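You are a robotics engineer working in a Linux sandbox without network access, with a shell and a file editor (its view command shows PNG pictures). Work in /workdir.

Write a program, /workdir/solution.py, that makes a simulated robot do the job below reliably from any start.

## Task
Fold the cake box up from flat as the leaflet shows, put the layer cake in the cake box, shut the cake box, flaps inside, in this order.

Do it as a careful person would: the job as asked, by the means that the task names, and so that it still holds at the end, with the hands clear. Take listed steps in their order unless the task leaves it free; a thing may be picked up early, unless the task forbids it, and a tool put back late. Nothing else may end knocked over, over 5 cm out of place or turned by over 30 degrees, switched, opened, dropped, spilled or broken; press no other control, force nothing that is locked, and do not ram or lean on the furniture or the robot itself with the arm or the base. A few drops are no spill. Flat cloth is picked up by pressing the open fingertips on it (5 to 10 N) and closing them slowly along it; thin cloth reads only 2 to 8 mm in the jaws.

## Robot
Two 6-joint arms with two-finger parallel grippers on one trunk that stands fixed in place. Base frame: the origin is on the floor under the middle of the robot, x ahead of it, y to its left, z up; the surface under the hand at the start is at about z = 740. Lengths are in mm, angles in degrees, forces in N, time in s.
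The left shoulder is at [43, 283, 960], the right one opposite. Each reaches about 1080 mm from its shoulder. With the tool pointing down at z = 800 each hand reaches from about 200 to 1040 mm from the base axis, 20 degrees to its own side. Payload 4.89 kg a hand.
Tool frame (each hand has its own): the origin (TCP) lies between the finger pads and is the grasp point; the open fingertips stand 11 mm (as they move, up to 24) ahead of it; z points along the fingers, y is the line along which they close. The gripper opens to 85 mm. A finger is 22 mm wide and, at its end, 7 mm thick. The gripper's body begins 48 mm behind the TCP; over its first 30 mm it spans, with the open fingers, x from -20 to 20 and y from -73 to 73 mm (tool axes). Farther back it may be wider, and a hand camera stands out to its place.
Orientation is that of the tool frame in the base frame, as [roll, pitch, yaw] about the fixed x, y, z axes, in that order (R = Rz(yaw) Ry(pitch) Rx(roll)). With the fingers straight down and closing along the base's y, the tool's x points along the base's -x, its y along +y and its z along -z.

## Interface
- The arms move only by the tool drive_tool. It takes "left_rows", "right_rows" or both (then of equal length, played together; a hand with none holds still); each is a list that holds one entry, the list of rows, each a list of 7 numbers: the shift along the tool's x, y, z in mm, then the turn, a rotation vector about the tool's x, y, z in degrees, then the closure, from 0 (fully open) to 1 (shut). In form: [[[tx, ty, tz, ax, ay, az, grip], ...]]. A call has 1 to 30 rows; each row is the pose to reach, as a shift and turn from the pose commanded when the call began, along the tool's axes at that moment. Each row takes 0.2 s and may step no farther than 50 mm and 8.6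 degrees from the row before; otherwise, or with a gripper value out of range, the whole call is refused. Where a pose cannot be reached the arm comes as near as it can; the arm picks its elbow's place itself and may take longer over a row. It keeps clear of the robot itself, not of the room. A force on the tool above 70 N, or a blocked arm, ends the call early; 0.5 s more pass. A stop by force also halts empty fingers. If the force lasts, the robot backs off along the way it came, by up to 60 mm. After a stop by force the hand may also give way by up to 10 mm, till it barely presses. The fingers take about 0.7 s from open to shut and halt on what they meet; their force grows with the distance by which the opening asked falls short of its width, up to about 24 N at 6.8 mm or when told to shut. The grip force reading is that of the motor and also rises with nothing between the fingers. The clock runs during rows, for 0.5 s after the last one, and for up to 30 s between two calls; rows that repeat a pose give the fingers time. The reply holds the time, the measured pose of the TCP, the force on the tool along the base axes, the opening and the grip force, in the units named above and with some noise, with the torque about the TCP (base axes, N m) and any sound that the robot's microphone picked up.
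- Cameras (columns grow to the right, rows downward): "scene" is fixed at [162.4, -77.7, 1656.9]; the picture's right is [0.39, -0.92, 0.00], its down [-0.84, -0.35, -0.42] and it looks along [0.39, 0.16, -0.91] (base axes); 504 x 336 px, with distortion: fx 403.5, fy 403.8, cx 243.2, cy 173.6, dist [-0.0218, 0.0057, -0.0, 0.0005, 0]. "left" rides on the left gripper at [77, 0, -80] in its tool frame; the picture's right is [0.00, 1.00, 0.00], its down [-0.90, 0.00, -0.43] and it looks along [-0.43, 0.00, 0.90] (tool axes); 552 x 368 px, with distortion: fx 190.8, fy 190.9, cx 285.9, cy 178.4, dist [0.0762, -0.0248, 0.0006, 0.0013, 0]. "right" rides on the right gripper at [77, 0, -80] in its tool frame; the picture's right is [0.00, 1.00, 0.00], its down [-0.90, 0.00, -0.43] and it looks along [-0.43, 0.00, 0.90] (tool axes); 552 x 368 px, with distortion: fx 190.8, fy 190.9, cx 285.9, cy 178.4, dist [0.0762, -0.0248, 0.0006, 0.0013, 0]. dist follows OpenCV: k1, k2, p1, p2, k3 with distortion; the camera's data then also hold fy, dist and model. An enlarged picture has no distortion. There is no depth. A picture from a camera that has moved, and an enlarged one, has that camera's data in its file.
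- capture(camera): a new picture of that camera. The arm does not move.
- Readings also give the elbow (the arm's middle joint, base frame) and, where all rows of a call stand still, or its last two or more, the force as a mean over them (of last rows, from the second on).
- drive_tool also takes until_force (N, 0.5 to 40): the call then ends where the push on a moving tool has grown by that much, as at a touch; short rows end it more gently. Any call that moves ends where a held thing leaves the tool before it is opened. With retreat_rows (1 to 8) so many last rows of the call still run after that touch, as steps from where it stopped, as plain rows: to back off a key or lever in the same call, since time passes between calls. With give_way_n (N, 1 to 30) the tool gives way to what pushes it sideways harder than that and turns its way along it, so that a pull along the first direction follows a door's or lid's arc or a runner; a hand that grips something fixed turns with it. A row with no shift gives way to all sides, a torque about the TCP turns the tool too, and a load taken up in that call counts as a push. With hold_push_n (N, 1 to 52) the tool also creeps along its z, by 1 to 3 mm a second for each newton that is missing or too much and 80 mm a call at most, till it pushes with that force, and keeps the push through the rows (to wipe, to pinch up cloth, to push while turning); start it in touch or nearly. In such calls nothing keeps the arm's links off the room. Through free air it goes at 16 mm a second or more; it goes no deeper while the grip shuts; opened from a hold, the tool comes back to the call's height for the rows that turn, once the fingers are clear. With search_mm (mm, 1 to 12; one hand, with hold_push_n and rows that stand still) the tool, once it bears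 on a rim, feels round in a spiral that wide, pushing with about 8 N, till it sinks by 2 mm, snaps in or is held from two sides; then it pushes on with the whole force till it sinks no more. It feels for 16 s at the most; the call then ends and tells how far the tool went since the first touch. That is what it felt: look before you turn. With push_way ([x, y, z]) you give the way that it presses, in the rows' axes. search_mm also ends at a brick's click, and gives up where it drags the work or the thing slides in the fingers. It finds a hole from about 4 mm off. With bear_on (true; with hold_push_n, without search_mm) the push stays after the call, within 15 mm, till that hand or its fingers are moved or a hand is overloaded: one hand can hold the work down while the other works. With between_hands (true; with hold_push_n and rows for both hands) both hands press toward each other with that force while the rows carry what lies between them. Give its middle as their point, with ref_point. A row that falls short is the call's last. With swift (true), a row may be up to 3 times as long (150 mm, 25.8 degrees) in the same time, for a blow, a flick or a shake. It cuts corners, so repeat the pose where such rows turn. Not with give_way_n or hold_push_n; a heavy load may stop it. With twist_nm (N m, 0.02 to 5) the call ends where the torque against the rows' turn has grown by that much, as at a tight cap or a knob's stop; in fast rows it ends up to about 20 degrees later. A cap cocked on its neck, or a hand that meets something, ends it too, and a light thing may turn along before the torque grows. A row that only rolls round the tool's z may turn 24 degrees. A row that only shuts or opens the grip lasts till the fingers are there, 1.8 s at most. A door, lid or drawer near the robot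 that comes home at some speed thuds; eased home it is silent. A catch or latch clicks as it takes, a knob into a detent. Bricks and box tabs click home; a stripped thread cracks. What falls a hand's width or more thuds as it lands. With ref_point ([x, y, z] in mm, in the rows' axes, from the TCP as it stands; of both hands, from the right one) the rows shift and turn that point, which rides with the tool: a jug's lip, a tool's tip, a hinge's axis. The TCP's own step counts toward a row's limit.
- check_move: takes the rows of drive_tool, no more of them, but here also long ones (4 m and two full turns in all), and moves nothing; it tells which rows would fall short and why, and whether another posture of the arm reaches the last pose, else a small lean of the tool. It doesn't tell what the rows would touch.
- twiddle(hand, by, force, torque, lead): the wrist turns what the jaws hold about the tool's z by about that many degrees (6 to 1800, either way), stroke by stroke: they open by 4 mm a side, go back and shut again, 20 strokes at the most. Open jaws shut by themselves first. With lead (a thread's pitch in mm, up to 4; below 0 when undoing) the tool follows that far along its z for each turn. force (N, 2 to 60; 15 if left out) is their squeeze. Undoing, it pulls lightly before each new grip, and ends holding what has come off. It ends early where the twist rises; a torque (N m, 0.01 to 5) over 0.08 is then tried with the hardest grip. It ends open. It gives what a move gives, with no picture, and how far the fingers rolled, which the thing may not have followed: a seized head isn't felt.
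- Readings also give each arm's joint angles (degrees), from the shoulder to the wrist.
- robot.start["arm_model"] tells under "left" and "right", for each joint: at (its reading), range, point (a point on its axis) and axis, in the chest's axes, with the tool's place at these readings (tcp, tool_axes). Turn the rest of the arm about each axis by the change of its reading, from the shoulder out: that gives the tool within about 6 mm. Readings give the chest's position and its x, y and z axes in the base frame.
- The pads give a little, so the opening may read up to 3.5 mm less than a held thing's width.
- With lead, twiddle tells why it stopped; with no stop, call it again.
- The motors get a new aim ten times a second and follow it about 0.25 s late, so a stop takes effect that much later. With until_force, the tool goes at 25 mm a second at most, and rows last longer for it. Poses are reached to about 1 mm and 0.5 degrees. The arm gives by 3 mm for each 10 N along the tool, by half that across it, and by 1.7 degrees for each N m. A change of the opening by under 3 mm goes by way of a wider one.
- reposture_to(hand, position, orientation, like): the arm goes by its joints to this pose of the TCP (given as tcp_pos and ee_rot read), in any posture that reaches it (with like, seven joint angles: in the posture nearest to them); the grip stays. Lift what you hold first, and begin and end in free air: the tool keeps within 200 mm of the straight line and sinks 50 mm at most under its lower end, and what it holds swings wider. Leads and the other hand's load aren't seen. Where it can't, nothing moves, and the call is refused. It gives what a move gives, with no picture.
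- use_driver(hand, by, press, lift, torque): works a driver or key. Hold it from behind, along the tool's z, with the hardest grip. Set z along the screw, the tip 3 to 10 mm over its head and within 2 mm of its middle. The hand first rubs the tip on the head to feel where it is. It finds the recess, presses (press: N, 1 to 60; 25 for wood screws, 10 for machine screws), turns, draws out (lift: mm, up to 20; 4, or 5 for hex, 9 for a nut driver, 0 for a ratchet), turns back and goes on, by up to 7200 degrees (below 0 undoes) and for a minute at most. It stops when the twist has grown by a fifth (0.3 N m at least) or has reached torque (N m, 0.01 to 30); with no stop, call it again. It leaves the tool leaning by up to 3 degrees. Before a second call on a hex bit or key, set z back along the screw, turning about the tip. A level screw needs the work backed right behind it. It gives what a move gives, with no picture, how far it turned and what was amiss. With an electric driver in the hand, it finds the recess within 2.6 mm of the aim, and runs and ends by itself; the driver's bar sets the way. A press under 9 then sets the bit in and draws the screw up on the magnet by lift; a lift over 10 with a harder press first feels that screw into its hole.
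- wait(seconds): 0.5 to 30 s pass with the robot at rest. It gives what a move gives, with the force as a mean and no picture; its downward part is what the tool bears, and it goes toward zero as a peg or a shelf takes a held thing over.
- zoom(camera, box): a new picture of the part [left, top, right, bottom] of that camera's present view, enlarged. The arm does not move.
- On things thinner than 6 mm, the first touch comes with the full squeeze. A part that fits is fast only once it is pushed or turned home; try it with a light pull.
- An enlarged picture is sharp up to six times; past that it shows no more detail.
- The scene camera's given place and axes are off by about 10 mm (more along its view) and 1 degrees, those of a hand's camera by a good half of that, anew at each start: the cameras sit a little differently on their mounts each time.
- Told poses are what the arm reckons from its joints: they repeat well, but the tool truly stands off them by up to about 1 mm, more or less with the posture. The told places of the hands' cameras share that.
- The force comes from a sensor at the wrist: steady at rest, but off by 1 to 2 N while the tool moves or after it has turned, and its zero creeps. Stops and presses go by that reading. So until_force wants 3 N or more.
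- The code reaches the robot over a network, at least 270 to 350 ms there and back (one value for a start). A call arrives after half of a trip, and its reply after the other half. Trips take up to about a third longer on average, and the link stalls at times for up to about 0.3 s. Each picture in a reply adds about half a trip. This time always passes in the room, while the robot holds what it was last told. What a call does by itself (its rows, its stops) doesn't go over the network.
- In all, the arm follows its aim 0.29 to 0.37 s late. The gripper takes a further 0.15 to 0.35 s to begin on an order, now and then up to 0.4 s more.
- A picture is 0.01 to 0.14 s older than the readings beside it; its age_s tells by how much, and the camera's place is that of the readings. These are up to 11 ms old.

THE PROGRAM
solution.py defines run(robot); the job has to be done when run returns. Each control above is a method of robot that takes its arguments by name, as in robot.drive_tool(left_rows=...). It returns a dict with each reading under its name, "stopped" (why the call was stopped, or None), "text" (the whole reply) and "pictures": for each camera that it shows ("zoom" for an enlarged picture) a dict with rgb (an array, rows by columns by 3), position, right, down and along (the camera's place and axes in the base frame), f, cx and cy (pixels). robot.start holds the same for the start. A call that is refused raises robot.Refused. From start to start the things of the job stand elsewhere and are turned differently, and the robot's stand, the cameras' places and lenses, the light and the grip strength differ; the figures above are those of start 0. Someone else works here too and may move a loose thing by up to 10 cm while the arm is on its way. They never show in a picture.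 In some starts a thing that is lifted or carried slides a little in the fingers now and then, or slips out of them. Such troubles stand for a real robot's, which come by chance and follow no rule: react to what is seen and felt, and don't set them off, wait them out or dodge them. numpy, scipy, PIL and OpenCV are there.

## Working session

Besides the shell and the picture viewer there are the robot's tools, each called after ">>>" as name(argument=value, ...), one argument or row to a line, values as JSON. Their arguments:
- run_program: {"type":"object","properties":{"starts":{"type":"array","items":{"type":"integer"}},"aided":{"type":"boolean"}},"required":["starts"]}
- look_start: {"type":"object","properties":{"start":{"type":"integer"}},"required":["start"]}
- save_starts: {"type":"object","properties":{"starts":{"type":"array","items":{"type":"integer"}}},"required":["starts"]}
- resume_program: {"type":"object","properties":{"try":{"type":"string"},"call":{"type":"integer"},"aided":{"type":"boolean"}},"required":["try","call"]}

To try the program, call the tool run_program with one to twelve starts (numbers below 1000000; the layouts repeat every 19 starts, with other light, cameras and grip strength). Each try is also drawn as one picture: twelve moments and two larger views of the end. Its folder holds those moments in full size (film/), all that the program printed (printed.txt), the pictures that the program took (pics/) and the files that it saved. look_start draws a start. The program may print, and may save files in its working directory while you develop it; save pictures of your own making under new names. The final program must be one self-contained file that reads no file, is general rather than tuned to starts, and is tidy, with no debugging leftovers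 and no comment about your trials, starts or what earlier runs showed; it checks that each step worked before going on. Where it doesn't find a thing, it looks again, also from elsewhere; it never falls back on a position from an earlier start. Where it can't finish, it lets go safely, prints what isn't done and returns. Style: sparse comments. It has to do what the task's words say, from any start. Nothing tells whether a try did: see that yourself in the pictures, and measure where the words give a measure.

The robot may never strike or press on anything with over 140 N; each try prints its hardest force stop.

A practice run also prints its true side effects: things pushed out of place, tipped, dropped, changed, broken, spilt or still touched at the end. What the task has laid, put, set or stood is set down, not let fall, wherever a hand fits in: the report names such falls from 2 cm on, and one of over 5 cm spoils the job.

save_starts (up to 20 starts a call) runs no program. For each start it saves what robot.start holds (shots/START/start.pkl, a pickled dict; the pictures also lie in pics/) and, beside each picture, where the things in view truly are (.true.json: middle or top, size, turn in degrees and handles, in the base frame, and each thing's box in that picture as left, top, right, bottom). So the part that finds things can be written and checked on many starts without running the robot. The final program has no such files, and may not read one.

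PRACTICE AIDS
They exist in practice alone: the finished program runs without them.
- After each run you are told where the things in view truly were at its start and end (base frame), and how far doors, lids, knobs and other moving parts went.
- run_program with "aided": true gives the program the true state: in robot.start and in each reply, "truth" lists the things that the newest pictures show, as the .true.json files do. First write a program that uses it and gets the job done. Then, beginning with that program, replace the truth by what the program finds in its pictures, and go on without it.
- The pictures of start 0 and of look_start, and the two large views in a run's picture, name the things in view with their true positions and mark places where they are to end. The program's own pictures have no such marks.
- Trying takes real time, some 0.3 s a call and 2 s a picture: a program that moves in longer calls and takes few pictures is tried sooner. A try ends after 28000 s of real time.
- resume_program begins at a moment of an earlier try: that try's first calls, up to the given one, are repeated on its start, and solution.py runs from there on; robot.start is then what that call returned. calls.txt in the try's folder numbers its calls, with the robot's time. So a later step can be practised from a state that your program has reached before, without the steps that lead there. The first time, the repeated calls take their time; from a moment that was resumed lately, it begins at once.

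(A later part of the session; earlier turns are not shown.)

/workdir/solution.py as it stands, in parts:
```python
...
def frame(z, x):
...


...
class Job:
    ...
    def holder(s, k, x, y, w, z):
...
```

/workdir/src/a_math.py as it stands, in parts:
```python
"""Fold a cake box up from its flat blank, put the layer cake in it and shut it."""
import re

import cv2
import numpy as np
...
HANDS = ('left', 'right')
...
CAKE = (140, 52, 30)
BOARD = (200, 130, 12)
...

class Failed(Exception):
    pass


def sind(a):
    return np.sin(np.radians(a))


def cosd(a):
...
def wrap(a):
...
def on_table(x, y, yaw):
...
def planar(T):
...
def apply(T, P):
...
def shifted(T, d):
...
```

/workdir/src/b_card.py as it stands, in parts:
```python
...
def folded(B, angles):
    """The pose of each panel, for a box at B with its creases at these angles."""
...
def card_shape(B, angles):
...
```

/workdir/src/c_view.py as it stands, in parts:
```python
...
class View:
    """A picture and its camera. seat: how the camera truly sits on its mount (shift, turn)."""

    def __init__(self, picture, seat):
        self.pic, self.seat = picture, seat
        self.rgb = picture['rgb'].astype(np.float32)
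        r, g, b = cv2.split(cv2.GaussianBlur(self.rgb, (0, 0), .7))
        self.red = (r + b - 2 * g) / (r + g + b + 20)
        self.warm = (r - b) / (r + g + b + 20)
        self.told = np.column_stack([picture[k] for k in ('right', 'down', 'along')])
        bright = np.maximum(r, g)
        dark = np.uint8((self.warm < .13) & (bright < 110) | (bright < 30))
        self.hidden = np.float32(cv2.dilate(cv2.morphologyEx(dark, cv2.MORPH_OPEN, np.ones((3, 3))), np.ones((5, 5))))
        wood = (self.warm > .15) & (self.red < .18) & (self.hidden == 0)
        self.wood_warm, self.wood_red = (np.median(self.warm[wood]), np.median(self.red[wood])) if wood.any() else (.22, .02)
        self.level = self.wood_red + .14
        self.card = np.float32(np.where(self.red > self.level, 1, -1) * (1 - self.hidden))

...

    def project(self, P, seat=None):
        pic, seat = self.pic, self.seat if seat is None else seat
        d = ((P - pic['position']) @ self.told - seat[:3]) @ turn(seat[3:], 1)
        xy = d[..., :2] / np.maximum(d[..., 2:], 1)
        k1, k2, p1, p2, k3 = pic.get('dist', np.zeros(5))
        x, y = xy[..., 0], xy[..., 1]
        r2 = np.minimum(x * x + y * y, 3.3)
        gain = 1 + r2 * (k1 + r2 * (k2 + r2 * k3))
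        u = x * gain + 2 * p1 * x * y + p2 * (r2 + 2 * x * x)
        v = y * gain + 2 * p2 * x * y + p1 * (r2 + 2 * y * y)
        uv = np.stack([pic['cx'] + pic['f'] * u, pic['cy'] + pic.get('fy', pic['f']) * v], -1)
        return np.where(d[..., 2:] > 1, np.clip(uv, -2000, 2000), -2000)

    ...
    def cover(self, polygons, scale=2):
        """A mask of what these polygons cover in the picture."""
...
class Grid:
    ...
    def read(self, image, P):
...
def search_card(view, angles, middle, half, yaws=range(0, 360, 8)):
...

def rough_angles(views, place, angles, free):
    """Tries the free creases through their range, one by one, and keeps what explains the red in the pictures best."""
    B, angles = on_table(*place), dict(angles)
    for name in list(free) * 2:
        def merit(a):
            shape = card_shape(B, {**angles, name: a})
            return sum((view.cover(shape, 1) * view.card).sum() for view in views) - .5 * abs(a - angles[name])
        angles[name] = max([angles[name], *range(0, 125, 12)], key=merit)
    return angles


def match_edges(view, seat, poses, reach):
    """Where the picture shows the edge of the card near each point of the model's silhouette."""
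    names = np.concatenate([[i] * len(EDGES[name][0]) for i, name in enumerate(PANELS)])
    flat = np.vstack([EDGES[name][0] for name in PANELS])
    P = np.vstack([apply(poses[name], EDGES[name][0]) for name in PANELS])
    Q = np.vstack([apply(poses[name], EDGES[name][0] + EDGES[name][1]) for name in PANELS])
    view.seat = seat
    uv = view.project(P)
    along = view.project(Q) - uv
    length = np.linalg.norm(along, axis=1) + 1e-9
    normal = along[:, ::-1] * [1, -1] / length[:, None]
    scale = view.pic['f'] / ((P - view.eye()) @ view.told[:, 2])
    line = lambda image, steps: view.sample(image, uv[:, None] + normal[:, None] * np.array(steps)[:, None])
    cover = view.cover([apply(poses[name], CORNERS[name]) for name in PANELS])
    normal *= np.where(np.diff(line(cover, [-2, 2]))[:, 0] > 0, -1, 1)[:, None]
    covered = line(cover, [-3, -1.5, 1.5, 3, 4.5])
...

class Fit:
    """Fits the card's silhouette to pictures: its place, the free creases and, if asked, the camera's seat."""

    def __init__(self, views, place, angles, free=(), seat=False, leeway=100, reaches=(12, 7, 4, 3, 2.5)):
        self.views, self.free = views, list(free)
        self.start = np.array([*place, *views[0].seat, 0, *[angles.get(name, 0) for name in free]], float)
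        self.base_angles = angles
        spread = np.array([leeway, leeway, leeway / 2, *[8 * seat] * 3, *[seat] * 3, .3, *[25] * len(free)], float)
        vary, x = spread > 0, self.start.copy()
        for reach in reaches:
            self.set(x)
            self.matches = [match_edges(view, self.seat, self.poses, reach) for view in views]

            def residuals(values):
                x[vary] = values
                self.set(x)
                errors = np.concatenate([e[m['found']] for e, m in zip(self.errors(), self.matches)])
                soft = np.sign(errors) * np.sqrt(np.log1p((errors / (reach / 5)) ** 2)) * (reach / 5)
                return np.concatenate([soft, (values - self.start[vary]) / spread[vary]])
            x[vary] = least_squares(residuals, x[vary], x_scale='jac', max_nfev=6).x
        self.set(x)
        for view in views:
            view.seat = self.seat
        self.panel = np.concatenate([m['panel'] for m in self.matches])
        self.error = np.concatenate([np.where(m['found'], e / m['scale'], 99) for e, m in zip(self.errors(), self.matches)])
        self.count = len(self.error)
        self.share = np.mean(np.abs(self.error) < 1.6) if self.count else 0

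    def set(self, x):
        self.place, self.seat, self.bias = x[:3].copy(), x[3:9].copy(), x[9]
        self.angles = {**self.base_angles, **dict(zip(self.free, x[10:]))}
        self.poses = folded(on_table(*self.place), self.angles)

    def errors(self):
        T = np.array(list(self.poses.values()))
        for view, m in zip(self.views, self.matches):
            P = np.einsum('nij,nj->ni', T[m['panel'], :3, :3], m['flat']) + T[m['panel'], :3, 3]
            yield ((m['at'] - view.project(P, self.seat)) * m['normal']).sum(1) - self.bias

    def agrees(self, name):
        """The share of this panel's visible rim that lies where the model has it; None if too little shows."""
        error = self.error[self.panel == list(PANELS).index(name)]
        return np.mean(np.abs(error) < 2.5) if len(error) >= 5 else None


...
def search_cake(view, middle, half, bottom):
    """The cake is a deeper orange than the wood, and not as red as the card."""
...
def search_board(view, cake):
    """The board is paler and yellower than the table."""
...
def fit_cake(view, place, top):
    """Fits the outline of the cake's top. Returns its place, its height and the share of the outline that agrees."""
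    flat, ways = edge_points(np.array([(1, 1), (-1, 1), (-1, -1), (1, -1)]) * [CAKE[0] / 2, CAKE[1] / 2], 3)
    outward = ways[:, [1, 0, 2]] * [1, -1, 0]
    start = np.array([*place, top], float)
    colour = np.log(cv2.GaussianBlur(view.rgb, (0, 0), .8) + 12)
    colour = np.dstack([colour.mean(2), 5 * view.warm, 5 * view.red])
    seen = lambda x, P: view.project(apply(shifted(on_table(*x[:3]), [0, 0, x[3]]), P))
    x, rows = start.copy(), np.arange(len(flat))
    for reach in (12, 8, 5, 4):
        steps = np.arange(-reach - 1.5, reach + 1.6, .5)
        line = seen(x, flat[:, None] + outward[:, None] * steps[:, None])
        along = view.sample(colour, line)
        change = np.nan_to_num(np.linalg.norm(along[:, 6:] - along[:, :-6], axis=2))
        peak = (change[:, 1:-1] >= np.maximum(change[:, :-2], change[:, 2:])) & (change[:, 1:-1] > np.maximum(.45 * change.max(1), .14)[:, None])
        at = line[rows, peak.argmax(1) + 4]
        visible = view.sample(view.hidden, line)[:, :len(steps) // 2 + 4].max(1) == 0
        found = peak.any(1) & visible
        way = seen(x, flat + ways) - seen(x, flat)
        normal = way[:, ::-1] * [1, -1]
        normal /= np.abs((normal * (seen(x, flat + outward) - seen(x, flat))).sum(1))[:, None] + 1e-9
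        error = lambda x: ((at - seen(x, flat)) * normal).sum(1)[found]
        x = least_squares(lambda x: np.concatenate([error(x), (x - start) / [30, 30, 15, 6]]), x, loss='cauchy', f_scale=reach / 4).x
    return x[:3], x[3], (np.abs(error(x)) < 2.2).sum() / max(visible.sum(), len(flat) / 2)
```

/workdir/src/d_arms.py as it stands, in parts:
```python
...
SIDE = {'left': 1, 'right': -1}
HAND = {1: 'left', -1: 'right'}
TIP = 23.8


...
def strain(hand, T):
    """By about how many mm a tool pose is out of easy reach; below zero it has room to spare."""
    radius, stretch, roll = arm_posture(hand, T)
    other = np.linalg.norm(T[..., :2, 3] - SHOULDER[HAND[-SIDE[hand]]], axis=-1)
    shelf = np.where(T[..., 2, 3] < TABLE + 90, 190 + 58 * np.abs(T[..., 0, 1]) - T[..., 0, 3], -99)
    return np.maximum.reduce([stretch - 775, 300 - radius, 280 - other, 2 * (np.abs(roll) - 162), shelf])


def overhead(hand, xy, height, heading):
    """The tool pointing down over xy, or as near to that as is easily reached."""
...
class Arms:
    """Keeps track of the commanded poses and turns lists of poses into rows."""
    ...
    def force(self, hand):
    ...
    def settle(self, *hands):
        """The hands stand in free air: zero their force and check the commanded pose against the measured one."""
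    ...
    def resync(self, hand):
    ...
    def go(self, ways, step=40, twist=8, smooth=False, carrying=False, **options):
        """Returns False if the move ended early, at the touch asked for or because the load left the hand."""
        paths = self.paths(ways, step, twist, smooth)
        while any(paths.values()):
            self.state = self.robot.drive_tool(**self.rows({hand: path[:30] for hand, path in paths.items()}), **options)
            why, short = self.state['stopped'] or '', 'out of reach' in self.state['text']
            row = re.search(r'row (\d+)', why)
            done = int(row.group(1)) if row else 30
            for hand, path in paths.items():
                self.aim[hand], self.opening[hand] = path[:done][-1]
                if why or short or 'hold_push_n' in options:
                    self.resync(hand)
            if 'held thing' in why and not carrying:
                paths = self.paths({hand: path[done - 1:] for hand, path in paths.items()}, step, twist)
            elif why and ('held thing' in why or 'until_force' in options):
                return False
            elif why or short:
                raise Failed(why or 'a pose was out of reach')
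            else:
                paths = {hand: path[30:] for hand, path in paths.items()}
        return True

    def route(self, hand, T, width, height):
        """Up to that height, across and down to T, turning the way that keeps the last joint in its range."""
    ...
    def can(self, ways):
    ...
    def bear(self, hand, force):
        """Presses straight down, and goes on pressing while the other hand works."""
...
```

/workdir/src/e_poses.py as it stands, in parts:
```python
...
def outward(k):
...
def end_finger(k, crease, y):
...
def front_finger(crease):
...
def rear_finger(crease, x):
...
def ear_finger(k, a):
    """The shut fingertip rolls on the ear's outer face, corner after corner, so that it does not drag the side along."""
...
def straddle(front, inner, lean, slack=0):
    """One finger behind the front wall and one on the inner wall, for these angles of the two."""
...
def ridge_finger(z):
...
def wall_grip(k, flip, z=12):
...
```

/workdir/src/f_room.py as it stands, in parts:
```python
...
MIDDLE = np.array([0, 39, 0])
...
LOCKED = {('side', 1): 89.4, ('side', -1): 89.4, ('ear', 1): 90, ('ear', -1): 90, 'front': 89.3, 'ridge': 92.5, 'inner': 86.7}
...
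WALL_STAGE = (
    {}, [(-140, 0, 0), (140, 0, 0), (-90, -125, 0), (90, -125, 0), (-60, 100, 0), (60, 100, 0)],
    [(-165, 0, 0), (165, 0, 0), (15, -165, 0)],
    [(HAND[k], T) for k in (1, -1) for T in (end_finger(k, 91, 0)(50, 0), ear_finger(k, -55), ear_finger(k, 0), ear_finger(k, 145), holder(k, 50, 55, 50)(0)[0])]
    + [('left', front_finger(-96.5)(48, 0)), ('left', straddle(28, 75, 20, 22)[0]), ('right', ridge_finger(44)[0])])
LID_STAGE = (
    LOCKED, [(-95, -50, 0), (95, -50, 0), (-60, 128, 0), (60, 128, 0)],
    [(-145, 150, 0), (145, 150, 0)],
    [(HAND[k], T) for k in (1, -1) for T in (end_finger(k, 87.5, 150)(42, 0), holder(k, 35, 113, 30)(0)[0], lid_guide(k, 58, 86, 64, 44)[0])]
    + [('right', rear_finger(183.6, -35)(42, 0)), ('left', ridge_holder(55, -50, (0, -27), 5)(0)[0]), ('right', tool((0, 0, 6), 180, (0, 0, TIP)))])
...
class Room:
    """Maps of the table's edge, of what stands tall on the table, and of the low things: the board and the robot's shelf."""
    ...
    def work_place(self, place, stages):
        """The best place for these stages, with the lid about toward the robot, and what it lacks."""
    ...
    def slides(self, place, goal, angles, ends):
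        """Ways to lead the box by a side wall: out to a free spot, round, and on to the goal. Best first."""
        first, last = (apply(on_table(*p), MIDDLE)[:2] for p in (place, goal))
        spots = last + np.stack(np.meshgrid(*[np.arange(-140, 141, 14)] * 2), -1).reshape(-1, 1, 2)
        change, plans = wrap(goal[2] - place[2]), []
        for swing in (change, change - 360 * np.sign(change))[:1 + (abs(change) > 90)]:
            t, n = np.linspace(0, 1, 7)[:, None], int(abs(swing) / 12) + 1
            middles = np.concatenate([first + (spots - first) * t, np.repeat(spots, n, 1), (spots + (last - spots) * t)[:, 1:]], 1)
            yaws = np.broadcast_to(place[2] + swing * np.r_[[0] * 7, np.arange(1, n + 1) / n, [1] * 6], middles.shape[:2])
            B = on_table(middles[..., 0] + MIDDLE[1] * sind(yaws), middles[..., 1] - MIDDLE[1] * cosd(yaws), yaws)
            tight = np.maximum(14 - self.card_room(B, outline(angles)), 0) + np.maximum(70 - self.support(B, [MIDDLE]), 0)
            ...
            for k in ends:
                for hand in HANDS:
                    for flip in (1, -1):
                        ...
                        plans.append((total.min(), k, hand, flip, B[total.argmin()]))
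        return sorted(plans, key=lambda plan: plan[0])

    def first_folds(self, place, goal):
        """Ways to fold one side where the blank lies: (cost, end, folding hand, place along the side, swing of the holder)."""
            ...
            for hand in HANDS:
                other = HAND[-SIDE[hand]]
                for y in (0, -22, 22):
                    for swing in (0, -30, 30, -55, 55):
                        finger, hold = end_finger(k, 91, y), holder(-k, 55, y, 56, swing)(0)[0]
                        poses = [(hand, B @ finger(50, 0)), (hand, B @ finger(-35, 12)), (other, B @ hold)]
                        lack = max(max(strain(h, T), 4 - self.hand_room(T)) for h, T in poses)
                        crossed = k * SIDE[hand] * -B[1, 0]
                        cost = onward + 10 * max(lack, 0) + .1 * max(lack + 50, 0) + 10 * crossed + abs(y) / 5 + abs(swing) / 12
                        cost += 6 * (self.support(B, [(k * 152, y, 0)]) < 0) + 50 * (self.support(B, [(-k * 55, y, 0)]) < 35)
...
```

View /workdir/start0/pics/000_scene.png

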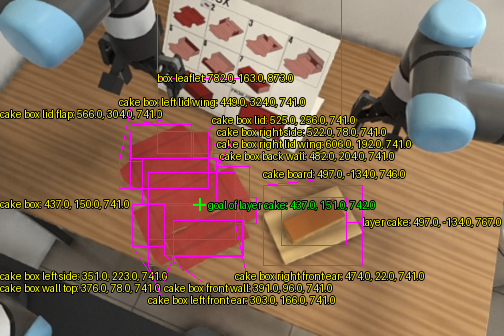

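```bash
cd /workdir; python3 - <<'EOF'
import re
p='src/c_view.py'; s=open(p).read()
s=s.replace('''    def __init__(self, picture, seat):
        self.pic, self.seat = picture, seat
''','''    def __init__(self, picture, camera, seat):
        self.pic, self.camera, self.seat = picture, camera, seat
''')
s=s.replace('''    def project(self, P, seat=None):
        pic, seat = self.pic, self.seat if seat is None else seat
''','''    def project(self, P):
        pic, seat = self.pic, self.seat
''')
s=s.replace('''def match_edges(view, seat, poses, reach):''','''def match_edges(view, poses, reach):''').replace('''    view.seat = seat
    uv = view.project(P)''','''    uv = view.project(P)''')
a=s.index('def rough_angles'); b=s.index('def match_edges')
s=s[:a]+'''def rough_angles(views, place, angles, free):
    """Tries the free creases through their range, one by one, and keeps what explains the red in the pictures best."""
    B, angles = on_table(*place), dict(angles)
    for name in list(free) * min(len(free), 2):
        def merit(a):
            shape = card_shape(B, {**angles, name: a})
            return sum((view.cover(shape, 1) * view.card).sum() for view in views) - 2 * abs(a - now)
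        now = angles.get(name, 0)
        angles[name] = max([now, *range(-48 if name[0] == 'ear' else 0, 125, 12)], key=merit)
    return angles


'''+s[b:]
a=s.index('class Fit:'); b=s.index('    def agrees')
s=s[:a]+'''class Fit:
    """Fits the card's silhouette to pictures: its place, the free creases and, if asked, the cameras' seats."""

    def __init__(self, views, place, angles, free=(), calibrate=False, leeway=100, reaches=(12, 7, 4, 3, 2.5)):
        self.views, self.free, self.angles = views, list(free), angles
        self.cameras = sorted({view.camera for view in views}) if calibrate else []
        start = np.array([*place, 0, *[angles.get(name, 0) for name in free], *[0] * 6 * len(self.cameras)], float)
        spread = np.array([leeway, leeway, leeway / 2, .3, *[25] * len(free), *[8, 8, 8, 1, 1, 1] * len(self.cameras)])
        x = start
        for reach in reaches:
            self.set(x)
            self.matches = [match_edges(view, self.poses, reach) for view in views]

            def residuals(x):
                self.set(x)
                errors = np.concatenate([e[m['found']] for e, m in zip(self.errors(), self.matches)])
                soft = np.sign(errors) * np.sqrt(np.log1p((errors / (reach / 5)) ** 2)) * (reach / 5)
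                return np.concatenate([soft, (x - start) / spread])
            x = least_squares(residuals, x, x_scale='jac', max_nfev=6).x
        self.set(x)
        self.panel = np.concatenate([m['panel'] for m in self.matches])
        self.error = np.concatenate([np.where(m['found'], e / m['scale'], 99) for e, m in zip(self.errors(), self.matches)])
        self.share = (np.abs(self.error) < 2).sum() / max(len(self.error), 30)

    def set(self, x):
        self.place, self.bias = x[:3].copy(), x[3]
        self.angles = {**self.angles, **dict(zip(self.free, x[4:]))}
        self.seats = dict(zip(self.cameras, x[4 + len(self.free):].reshape(-1, 6).copy()))
        self.poses = folded(on_table(*self.place), self.angles)
        for view in self.views:
            view.seat = self.seats.get(view.camera, view.seat)

    def errors(self):
        T = np.array(list(self.poses.values()))
        for view, m in zip(self.views, self.matches):
            P = np.einsum('nij,nj->ni', T[m['panel'], :3, :3], m['flat']) + T[m['panel'], :3, 3]
            yield ((m['at'] - view.project(P)) * m['normal']).sum(1) - self.bias

'''+s[b:]
s=s.replace("(x - start) / [30, 30, 15, 6]]","(x - start) / [30, 30, 15, .3]]")
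open(p,'w').write(s)

p='src/a_math.py'; s=open(p).read()
s=s.replace("import re\n","import re\nfrom contextlib import suppress\n")
s=s.replace('''class Failed(Exception):
    pass
''','''class Failed(Exception):
    pass


class OutOfReach(Failed):
    pass
''')
open(p,'w').write(s)

p='src/d_arms.py'; s=open(p).read()
s=s.replace("HAND = {1: 'left', -1: 'right'}\n","HAND = {1: 'left', -1: 'right'}\nOTHER = {'left': 'right', 'right': 'left'}\n")
s=s.replace("SHOULDER[HAND[-SIDE[hand]]]","SHOULDER[OTHER[hand]]")
s=s.replace('''            elif why or short:
                raise Failed(why or 'a pose was out of reach')
''','''            elif why or short:
                raise Failed(why) if why else OutOfReach('a pose was out of reach')
''')
open(p,'w').write(s)
p='src/f_room.py'; s=open(p).read()
s=s.replace("                other = HAND[-SIDE[hand]]\n","").replace("(other, B @ hold)","(OTHER[hand], B @ hold)")
s=s.replace("+ 10 * crossed +","+ 10 * crossed + 300 * max(crossed - .3, 0) +")
open(p,'w').write(s)
EOF
cat > src/g_job.py <<'EOF'


# ---- The job ----

SIDES, EARS, WINGS = ([(name, k) for k in (1, -1)] for name in ('side', 'ear', 'wing'))
LOOKOUT = 210
HIGH = 315


def raised(T, height):
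    return shifted(T, [0, 0, height])


class Eyes:
    """Knows where the box and the cake are, and how the creases stand."""

    def __init__(self, robot):
        self.robot, self.arms = robot, Arms(robot)
        self.seats = {camera: np.zeros(6) for camera in (*HANDS, 'scene')}
        self.place, self.angles, self.locked = None, {}, False
        self.cake = self.room = None

    @property
    def B(self):
        return on_table(*self.place)

    def angle(self, name):
        return self.angles.get(name, 0)

    def see(self, camera):
        return View(self.robot.capture(camera=camera)['pictures'][camera], camera, self.seats[camera])

    def look_from(self, spots, height):
        """spots: for each hand a point of the table and a heading."""
        with suppress(OutOfReach):
            self.arms.go({hand: self.arms.route(hand, overhead(hand, xy, height, heading), self.arms.opening[hand], height)
                          for hand, (xy, heading) in spots.items()})
        self.arms.settle(*spots)
        return [self.see(hand) for hand in spots]

    def sweep(self):
        """Pictures of the whole table, pair after pair."""
        for x, y in ((480, 0), (760, 0), (480, 200), (480, -200)):
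            yield self.look_from({hand: ((x, y + 170 * SIDE[hand]), 180) for hand in HANDS}, HIGH) + [self.see('scene')]

    def find_card(self, views):
        yaws = range(0, 360, 8) if not self.locked else self.place[2] + np.arange(-48, 49, 8)
        for views in chain([views], self.sweep()):
            score, place = max((search_card(view, self.angles, (600, 100), 500, yaws) for view in views), key=first)
            if score > .34:
                return place
        raise Failed('the box is nowhere to be seen')

    def survey(self):
        """Finds the flat blank, calibrates the hands' cameras on it and maps the table."""
        views = [View(picture, camera, self.seats[camera]) for camera, picture in self.robot.start['pictures'].items()]
        for _ in range(4):
            self.place = self.find_card(views)
            middle, views = apply(self.B, MIDDLE)[:2], []
            for left, right in (((130, 180), (-330, 205)), ((-20, 80), (-300, 250)), ((230, 140), (-30, 280))):
                views += self.look_from({'left': (middle + (-10, left[0]), left[1]), 'right': (middle + (-10, right[0]), right[1])}, HIGH)
            place = search_card(views[2], {}, self.place, 120, self.place[2] + np.arange(-24, 25, 4))[1]
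            fit = Fit(views, place, {}, calibrate=True)
            if fit.share > .75:
                self.place = fit.place
                self.seats.update(fit.seats)
                view = self.find_cake(views)
                self.room = Room(views, self.place, search_board(view, self.cake)[1])
                return
            views = views[-2:]
        raise Failed('the flat blank cannot be made out')

    def find_cake(self, views):
        for views in chain([views], self.sweep()):
            score, place, view = max(((*search_cake(view, (600, 0), 500, BOARD[2]), view) for view in views), key=first)
            if score > .55:
                self.cake = fit_cake(view, place, BOARD[2] + CAKE[2])[0]
                return view
        raise Failed('the cake is nowhere to be seen')

    def loose(self):
        return [name for name in self.angles if not (self.locked and name in LOCKED) and name != 'ridge']

    def fit(self, views, place, changed):
        rough = Fit(views, place, self.angles, self.loose(), reaches=(12, 7, 4))
        angles = rough_angles(views, rough.place, rough.angles, changed)
        return Fit(views, rough.place, angles, {*self.loose(), *changed} & PANELS.keys(), reaches=(7, 4, 3, 2.5))

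    def look(self, changed=()):
        """Both hands rise over the ends of the box and look at it."""
        for attempt in range(4):
            facing = self.place[2] if abs(wrap(self.place[2] - 90)) < 50 else 90
            middle, apart = apply(self.B, MIDDLE)[:2], (90 + 25 * attempt) * np.array([cosd(facing), sind(facing)])
            views = self.look_from({HAND[k]: (middle + k * apart, facing + outward(k)) for k in (1, -1)}, LOOKOUT if attempt < 2 else HIGH)
            fit = self.fit(views, self.place, changed)
            if fit.share < .75:
                places = [search_card(view, self.angles, self.place, 150, self.place[2] + np.arange(-40, 41, 8))[1] for view in views]
                fit = max([fit] + [self.fit(views, place, [*changed, *self.loose()]) for place in places], key=lambda fit: fit.share)
            if fit.share > .55:
                moved = np.linalg.norm(fit.place[:2] - self.place[:2])
                self.place, self.angles, self.views = fit.place, fit.angles, views
                if moved < 40:
                    return
            elif attempt:
                self.place = self.find_card(views)
        raise Failed('the box cannot be made out')

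    def glance(self, *hands, free=()):
        """A last look from close by, before a touch."""
        fit = Fit([self.see(hand) for hand in hands], self.place, self.angles, free, leeway=6, reaches=(10, 6, 3, 2.5))
        if fit.share < .45 or np.linalg.norm(fit.place[:2] - self.place[:2]) > 12:
            raise Failed('the box is no longer where it was')
        self.place = fit.place


class Job(Eyes):
    def placed(self, way):
        return [(self.B @ item[0], item[1]) if isinstance(item, tuple) else self.B @ item for item in way]

    def go(self, hand, way, **options):
        return self.arms.go({hand: self.placed(way)}, **options)

    def routes(self, targets, height=LOOKOUT):
        return {hand: self.arms.route(hand, self.B @ T, width, height) for hand, (T, width) in targets.items()}

    def push(self, hand):
        """The force on a hand, in the box frame."""
        return self.arms.force(hand) @ self.B[:3, :3]

    def take_up(self, hand, start, hold, width=0, force=15, hover=65, height=LOOKOUT):
        """One hand holds the card down, and the other goes to the start of its stroke."""
        self.arms.go(self.routes({hand: (raised(start, hover), width), OTHER[hand]: hold(hover)}, height))
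        self.glance(*HANDS)
        self.go(OTHER[hand], [hold(5)])
        self.arms.settle(OTHER[hand])
        self.arms.bear(OTHER[hand], force)
        self.glance(hand)
        self.go(hand, [start])
        self.arms.settle(hand)

    def catch(self, hand, finger, reach):
        """Slides the fingertip along the table till it bears on the card's edge. Returns the edge's and the aim's distance, and the height."""
        out, z = (finger(1, 0) - finger(0, 0))[:3, 3], -.7
        for _ in range(5):
            self.go(hand, [finger(reach + 5, z)] * 3)
            if self.push(hand)[2] > 1.2:
                break
            z -= 1
        z += .3 * (self.push(hand)[2] - 1.5)
        d = reach - 2.2
        for _ in range(7):
            self.go(hand, [finger(d, z)] * 3, step=4)
            push = self.push(hand) @ out
            if push > 6:
                return (np.linalg.inv(self.B) @ self.arms.place(hand) - finger(0, 0))[:3, 3] @ out, d, z
            d -= 1.2 if push > 3.5 else 2.2
        raise Failed("the finger did not catch the card's edge")

    def stroke(self, hand, finger, reach, top, back, now=0):
        """Lifts a panel by its edge, leads it round its crease to top, and eases it back."""
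        _, d, z = self.catch(hand, finger, reach) if now < 12 else (0, reach - 3, 1)

        def arc(a):
            if a > 90:
                return finger((reach - 7) * cosd(a) + .8 * sind(a), (reach - 7) * sind(a) - .8 * cosd(a) + z + 1.2)
            late = np.interp(a, [45, 90], [0, 1])
            radius = d + (reach - d) * late
            return finger(radius * cosd(a) + .8 * sind(a) * late, radius * sind(a) - 7 * late + z + .4)
        self.go(hand, [arc(a) for a in (3, 7, 13, 22, 33, *np.linspace(45, top, int((top - 46) / 15) + 2), top, top)])
        self.go(hand, [arc(a) for a in np.linspace(top, back, 5)[1:]])

    # The walls

    def fold_side(self, k, hand, y=0, swing=0):
        finger = end_finger(k, 91, y)
        self.take_up(hand, finger(47, 8), holder(-k, 55, y, 56, swing), height=self.clear_height)
        self.stroke(hand, finger, 42, 160, 60, self.angle(('side', k)))
        self.angles.update({('side', k): 83, ('ear', k): -27})

    def first_side(self):
        """A side that stands is the handle by which the box is then moved."""
        goal, lack = self.best_place(WALL_STAGE)
        for _, k, hand, y, swing in self.room.first_folds(self.place, goal)[:40]:
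            finger, hold = end_finger(k, 91, y), holder(-k, 55, y, 56, swing)
            ways = self.routes({hand: (finger(50, 0), 0), OTHER[hand]: hold(0)}, self.clear_height)
            ways[hand] += self.placed([finger(0, 35), finger(-35, 12)])
            if self.arms.can(ways):
                return self.fold_side(k, hand, y, swing)
        raise Failed('neither side of the blank is within reach')

    def best_place(self, stage):
        if stage is WALL_STAGE:
            goal, lack = self.room.work_place(self.place, [WALL_STAGE, LID_STAGE])
            if lack <= 0:
                return goal, lack
        return self.room.work_place(self.place, [stage])

    def slide(self, goal):
        """Leads the box over the table by a side that stands."""
        ends = [k for k in (1, -1) if self.angle(('side', k)) > 60]
        for _, k, hand, flip, path in self.room.slides(self.place, goal, self.angles, ends):
            grip, other = wall_grip(k, flip), OTHER[hand]
            ways = self.routes({hand: (raised(grip, 60), 40)}, self.clear_height)
            ways[other] = self.arms.route(other, overhead(other, (400, 560 * SIDE[other]), HIGH, 180 - 45 * SIDE[other]), self.arms.opening[other], HIGH)
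            way = list(path @ grip)
            if self.arms.can({**ways, hand: ways[hand] + way[::2]}):
                break
        else:
            raise Failed('the box cannot be led to where both hands reach it')
        self.arms.go(ways)
        self.glance(hand)
        self.go(hand, [grip])
        self.go(hand, [(grip, 0)])
        self.arms.go({hand: way}, step=22, twist=7)
        self.place = planar(path[-1])
        self.go(hand, [(grip, 30)])

    def fold_ear(self, k):
        hand = HAND[k]
        self.take_up(hand, ear_finger(k, -55), holder(-k, 50, 55, 50))
        self.go(hand, [ear_finger(k, a) for a in (-40, -25, -10, 5, 20, 34, 48, 62, 76, 90, 104, 118, 132, 145, 145, 145)], step=15)
        self.go(hand, [ear_finger(k, a) for a in (124, 102, 81, 60)])
        self.angles.update({('side', k): 77, ('ear', k): 75})

    def hook_inner(self):
        finger = front_finger(-96.5)
        self.take_up('left', finger(46.5, 8), holder(-1, 50, 55, 50))
        self.stroke('left', finger, 41, 158, 60, self.angle('inner'))
        self.angles.update(ridge=6, inner=76)

    def raise_front(self):
        finger = front_finger(-49.5)
        self.take_up('left', finger(62, 8), holder(-1, 50, 55, 50))
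        self.stroke('left', finger, 47.5, 75, 75, self.angle('front'))
        self.go('left', [finger(60, 50)])
        self.angles.update({'front': 35, **dict.fromkeys(SIDES, 73)})

    def lock_front(self):
        """Rolls the inner wall over the ears, pinches the double wall lightly and presses its tabs into their slots."""
        start, width = straddle(28, 75, 20, 22)
        self.take_up('left', start, holder(-1, 50, 55, 50), width)
        self.go('left', [straddle(front, inner, 20, slack) for front, inner, slack in (
            (38, 82, 20), (48, 88, 17), (56, 96, 14), (62, 105, 10), (64, 108, 5), (66, 108, 0))], step=6, smooth=True)
        self.go('left', [straddle(front, inner, 20) for front, inner in ((72, 108), (78, 108), (84, 109), (89, 112))], step=5, smooth=True)
        self.go('left', [straddle(90, inner, lean) for inner, lean in (
            (120, 18), (130, 15), (140, 11), (150, 7), (160, 3), (170, 0), (180, 0))], step=2, smooth=True)
        pinch = straddle(90, 180, 0)[0]
        self.go('left', [(pinch, 0)] * 3)
        pinch = shifted(pinch, [0, .5, 0])
        self.go('left', [(pinch, 9)])
        self.go('left', [(pinch, 6)])
        self.arms.go({'right': [raised(self.arms.aim['right'], 70), *self.placed([ridge_finger(70), ridge_finger(56)])]})
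        self.arms.settle('right')
        for z in (43, 37, 31, 26, 22, 18):
            self.go('right', [ridge_finger(z)] * 2)
            if self.push('right')[2] > 50:
                break
        self.go('right', [ridge_finger(50), ridge_finger(90)])
        self.go('left', [(pinch, 30)])
        self.angles.update(LOCKED)

    # The lid's flaps

    def crease_wing(self, k):
        finger = end_finger(k, 87.5, 150)
        self.take_up(HAND[k], finger(40, 8), holder(-k, 35, 113, 30))
        self.stroke(HAND[k], finger, 34.8, 88, 45, self.angle(('wing', k)))
        self.angles['wing', k] = 44

    def crease_flap(self):
        finger = rear_finger(183.6, -35)
        self.take_up('right', finger(40, 8), holder(1, 35, 113, 30))
        self.stroke('right', finger, 34, 122, 50, self.angle('flap'))
        self.angles['flap'] = 64

    # The order of the work

    def achieve(self, what, done, action, creases=(), stage=None):
        """Acts and looks till the step is seen to be done."""
        self.doing = what
        for _ in range(4):
            if done():
                return
            try:
                if stage and self.room.lack(self.B, stage)[0] > max(self.lack, 0) + 6:
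                    self.settle_at(stage)
                action()
            except Failed as trouble:
                print(f'{what}: {trouble}')
                self.let_go()
            self.look(creases)
        if not done():
            raise Failed('it did not work in four attempts')

    def settle_at(self, stage):
        goal, self.lack = self.best_place(stage)
        self.slide(goal)
        self.look()
        self.clear_height = LOOKOUT

    def let_go(self):
        for hand in HANDS:
            self.arms.resync(hand)
        with suppress(Failed):
            self.arms.go({hand: [(self.arms.aim[hand], max(self.arms.opening[hand], 14))] for hand in HANDS})

    def fold_box(self):
        above = lambda name, angle: lambda: self.angle(name) > angle
        self.clear_height, self.lack = LOOKOUT, 0
        self.achieve('folding up a side', lambda: max(map(self.angle, SIDES)) > 60, self.first_side, SIDES)
        for k in (1, -1):
            self.achieve('folding up the sides', above(('side', k), 60), lambda: self.fold_side(k, HAND[k]), [('side', k)], WALL_STAGE)
        for k in (1, -1):
            self.achieve('folding the ears in', above(('ear', k), 55), lambda: self.fold_ear(k), [('ear', k)], WALL_STAGE)
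        self.achieve('creasing the inner wall', above('inner', 50), self.hook_inner, ['inner'], WALL_STAGE)
        self.achieve('raising the front wall', above('front', 22), self.raise_front, ['front'], WALL_STAGE)
        self.achieve('locking the front wall', above('front', 80), self.lock_front, ['front', 'inner'], WALL_STAGE)
        self.locked = True
        self.angles.update(LOCKED)
        for k in (1, -1):
            self.achieve("creasing the lid's wings", above(('wing', k), 25), lambda: self.crease_wing(k), [('wing', k)], LID_STAGE)
        self.achieve("creasing the lid's flap", above('flap', 40), self.crease_flap, ['flap'], LID_STAGE)


def run(robot):
    job = Job(robot)
    job.doing = 'finding the things'
    try:
        job.survey()
        job.fold_box()
    except (Failed, robot.Refused) as trouble:
        print(f'Not done: {job.doing} and what comes after it ({trouble}).')
EOF
python3 - <<'EOF'
p='/workdir/src/a_math.py'; s=open(p).read()
s=s.replace("from contextlib import suppress\n","from contextlib import suppress\nfrom itertools import chain\n")
s=s.replace("def sind(a):","def first(items):\n    return items[0]\n\n\ndef sind(a):")
open(p,'w').write(s)
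p='/workdir/src/f_room.py'; s=open(p).read()
s=s.replace("key=lambda plan: plan[0]","key=first").replace("first, last = (apply","begin, last = (apply").replace("[first + (spots - first) * t,","[begin + (spots - begin) * t,")
open(p,'w').write(s)
EOF
cat runs/042_start18/calls.txt | head -20; grep -n "truth" runs/044_start9/solution.py | head; cat runs/044_start9/printed.txt | head -20
```

```text
1 3.9 s drive_tool
2 5.7 s drive_tool
3 7.3 s drive_tool
4 9.1 s drive_tool
5 10.7 s drive_tool
6 14.9 s drive_tool
7 16.7 s drive_tool
8 19.1 s drive_tool
9 21.6 s drive_tool
10 23.1 s drive_tool
11 25.0 s drive_tool
12 29.2 s drive_tool
13 31.1 s drive_tool
14 32.9 s drive_tool
15 35.5 s drive_tool
16 38.3 s drive_tool
17 40.1 s drive_tool
18 41.6 s drive_tool
19 44.2 s drive_tool
20 46.6 s drive_tool
142:def truth(r):
143:    t = r.get('truth')
150:    b = truth(r)['cake box']
168:    if 'truth' in r:
181:    T = truth(r)
196:    print(name, f"t={A.r['time_s']:.0f}", ' | '.join(f"{h[0]} p{v3((np.linalg.inv(B) @ A.meas(h))[:3, 3])} f{v3(B[:3, :3].T @ A.force(h))}" + (f" w{A.r[h + '_grip_width']}" if A.r[h + '_grip_width'] > .05 else '') for h in hands), st(A.r) if 'truth' in A.r else '')
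l 180 -50:165 the robot's b | 50:165 the robot's b | 150:165 the robot's b | 250:270 the robot's b | 350:315 the robot's b
l 135 -50:210 the robot's b | 50:210 the robot's b | 150:210 the robot's b | 250:270 the robot's b | 350:315 the robot's b
l 90 -50:225 the robot's b | 50:225 the robot's b | 150:225 the robot's b | 250:270 the robot's b | 350:315 the robot's b
l 45 -50:210 the robot's b | 50:210 the robot's b | 150:210 the robot's b | 250:270 the robot's b | 350:315 the robot's b
l 10 -50:180 the robot's b | 50:180 the robot's b | 150:180 the robot's b | 250:270 the robot's b | 350:Xjoint 6 
l 225 -50:210 the robot's b | 50:210 the robot's b | 150:210 the robot's b | 250:270 the robot's b | 350:315 the robot's b
l 270 -50:225 the robot's b | 50:225 the robot's b | 150:225 the robot's b | 250:270 the robot's b | 350:315 the robot's b
r 180 -50:165 the robot's b | 50:165 the robot's b | 150:165 the robot's b | 250:240 the other arm | 350:285 the other arm
r 135 -50:210 the robot's b | 50:210 the robot's b | 150:210 the robot's b | 250:240 the other arm | 350:285 the other arm
r 90 -50:225 the robot's b | 50:225 the robot's b | 150:225 the robot's b | 250:240 the other arm | 350:285 the other arm
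r 270 -50:225 the robot's b | 50:225 the robot's b | 150:225 the robot's b | 250:240 the other arm | 350:285 the other arm
r 315 -50:210 the robot's b | 50:210 the robot's b | 150:210 the robot's b | 250:240 the other arm | 350:285 the other arm
r 360 -50:165 the robot's b | 50:165 the robot's b | 150:165 the robot's b | 250:240 the other arm | 350:285 the other arm
```

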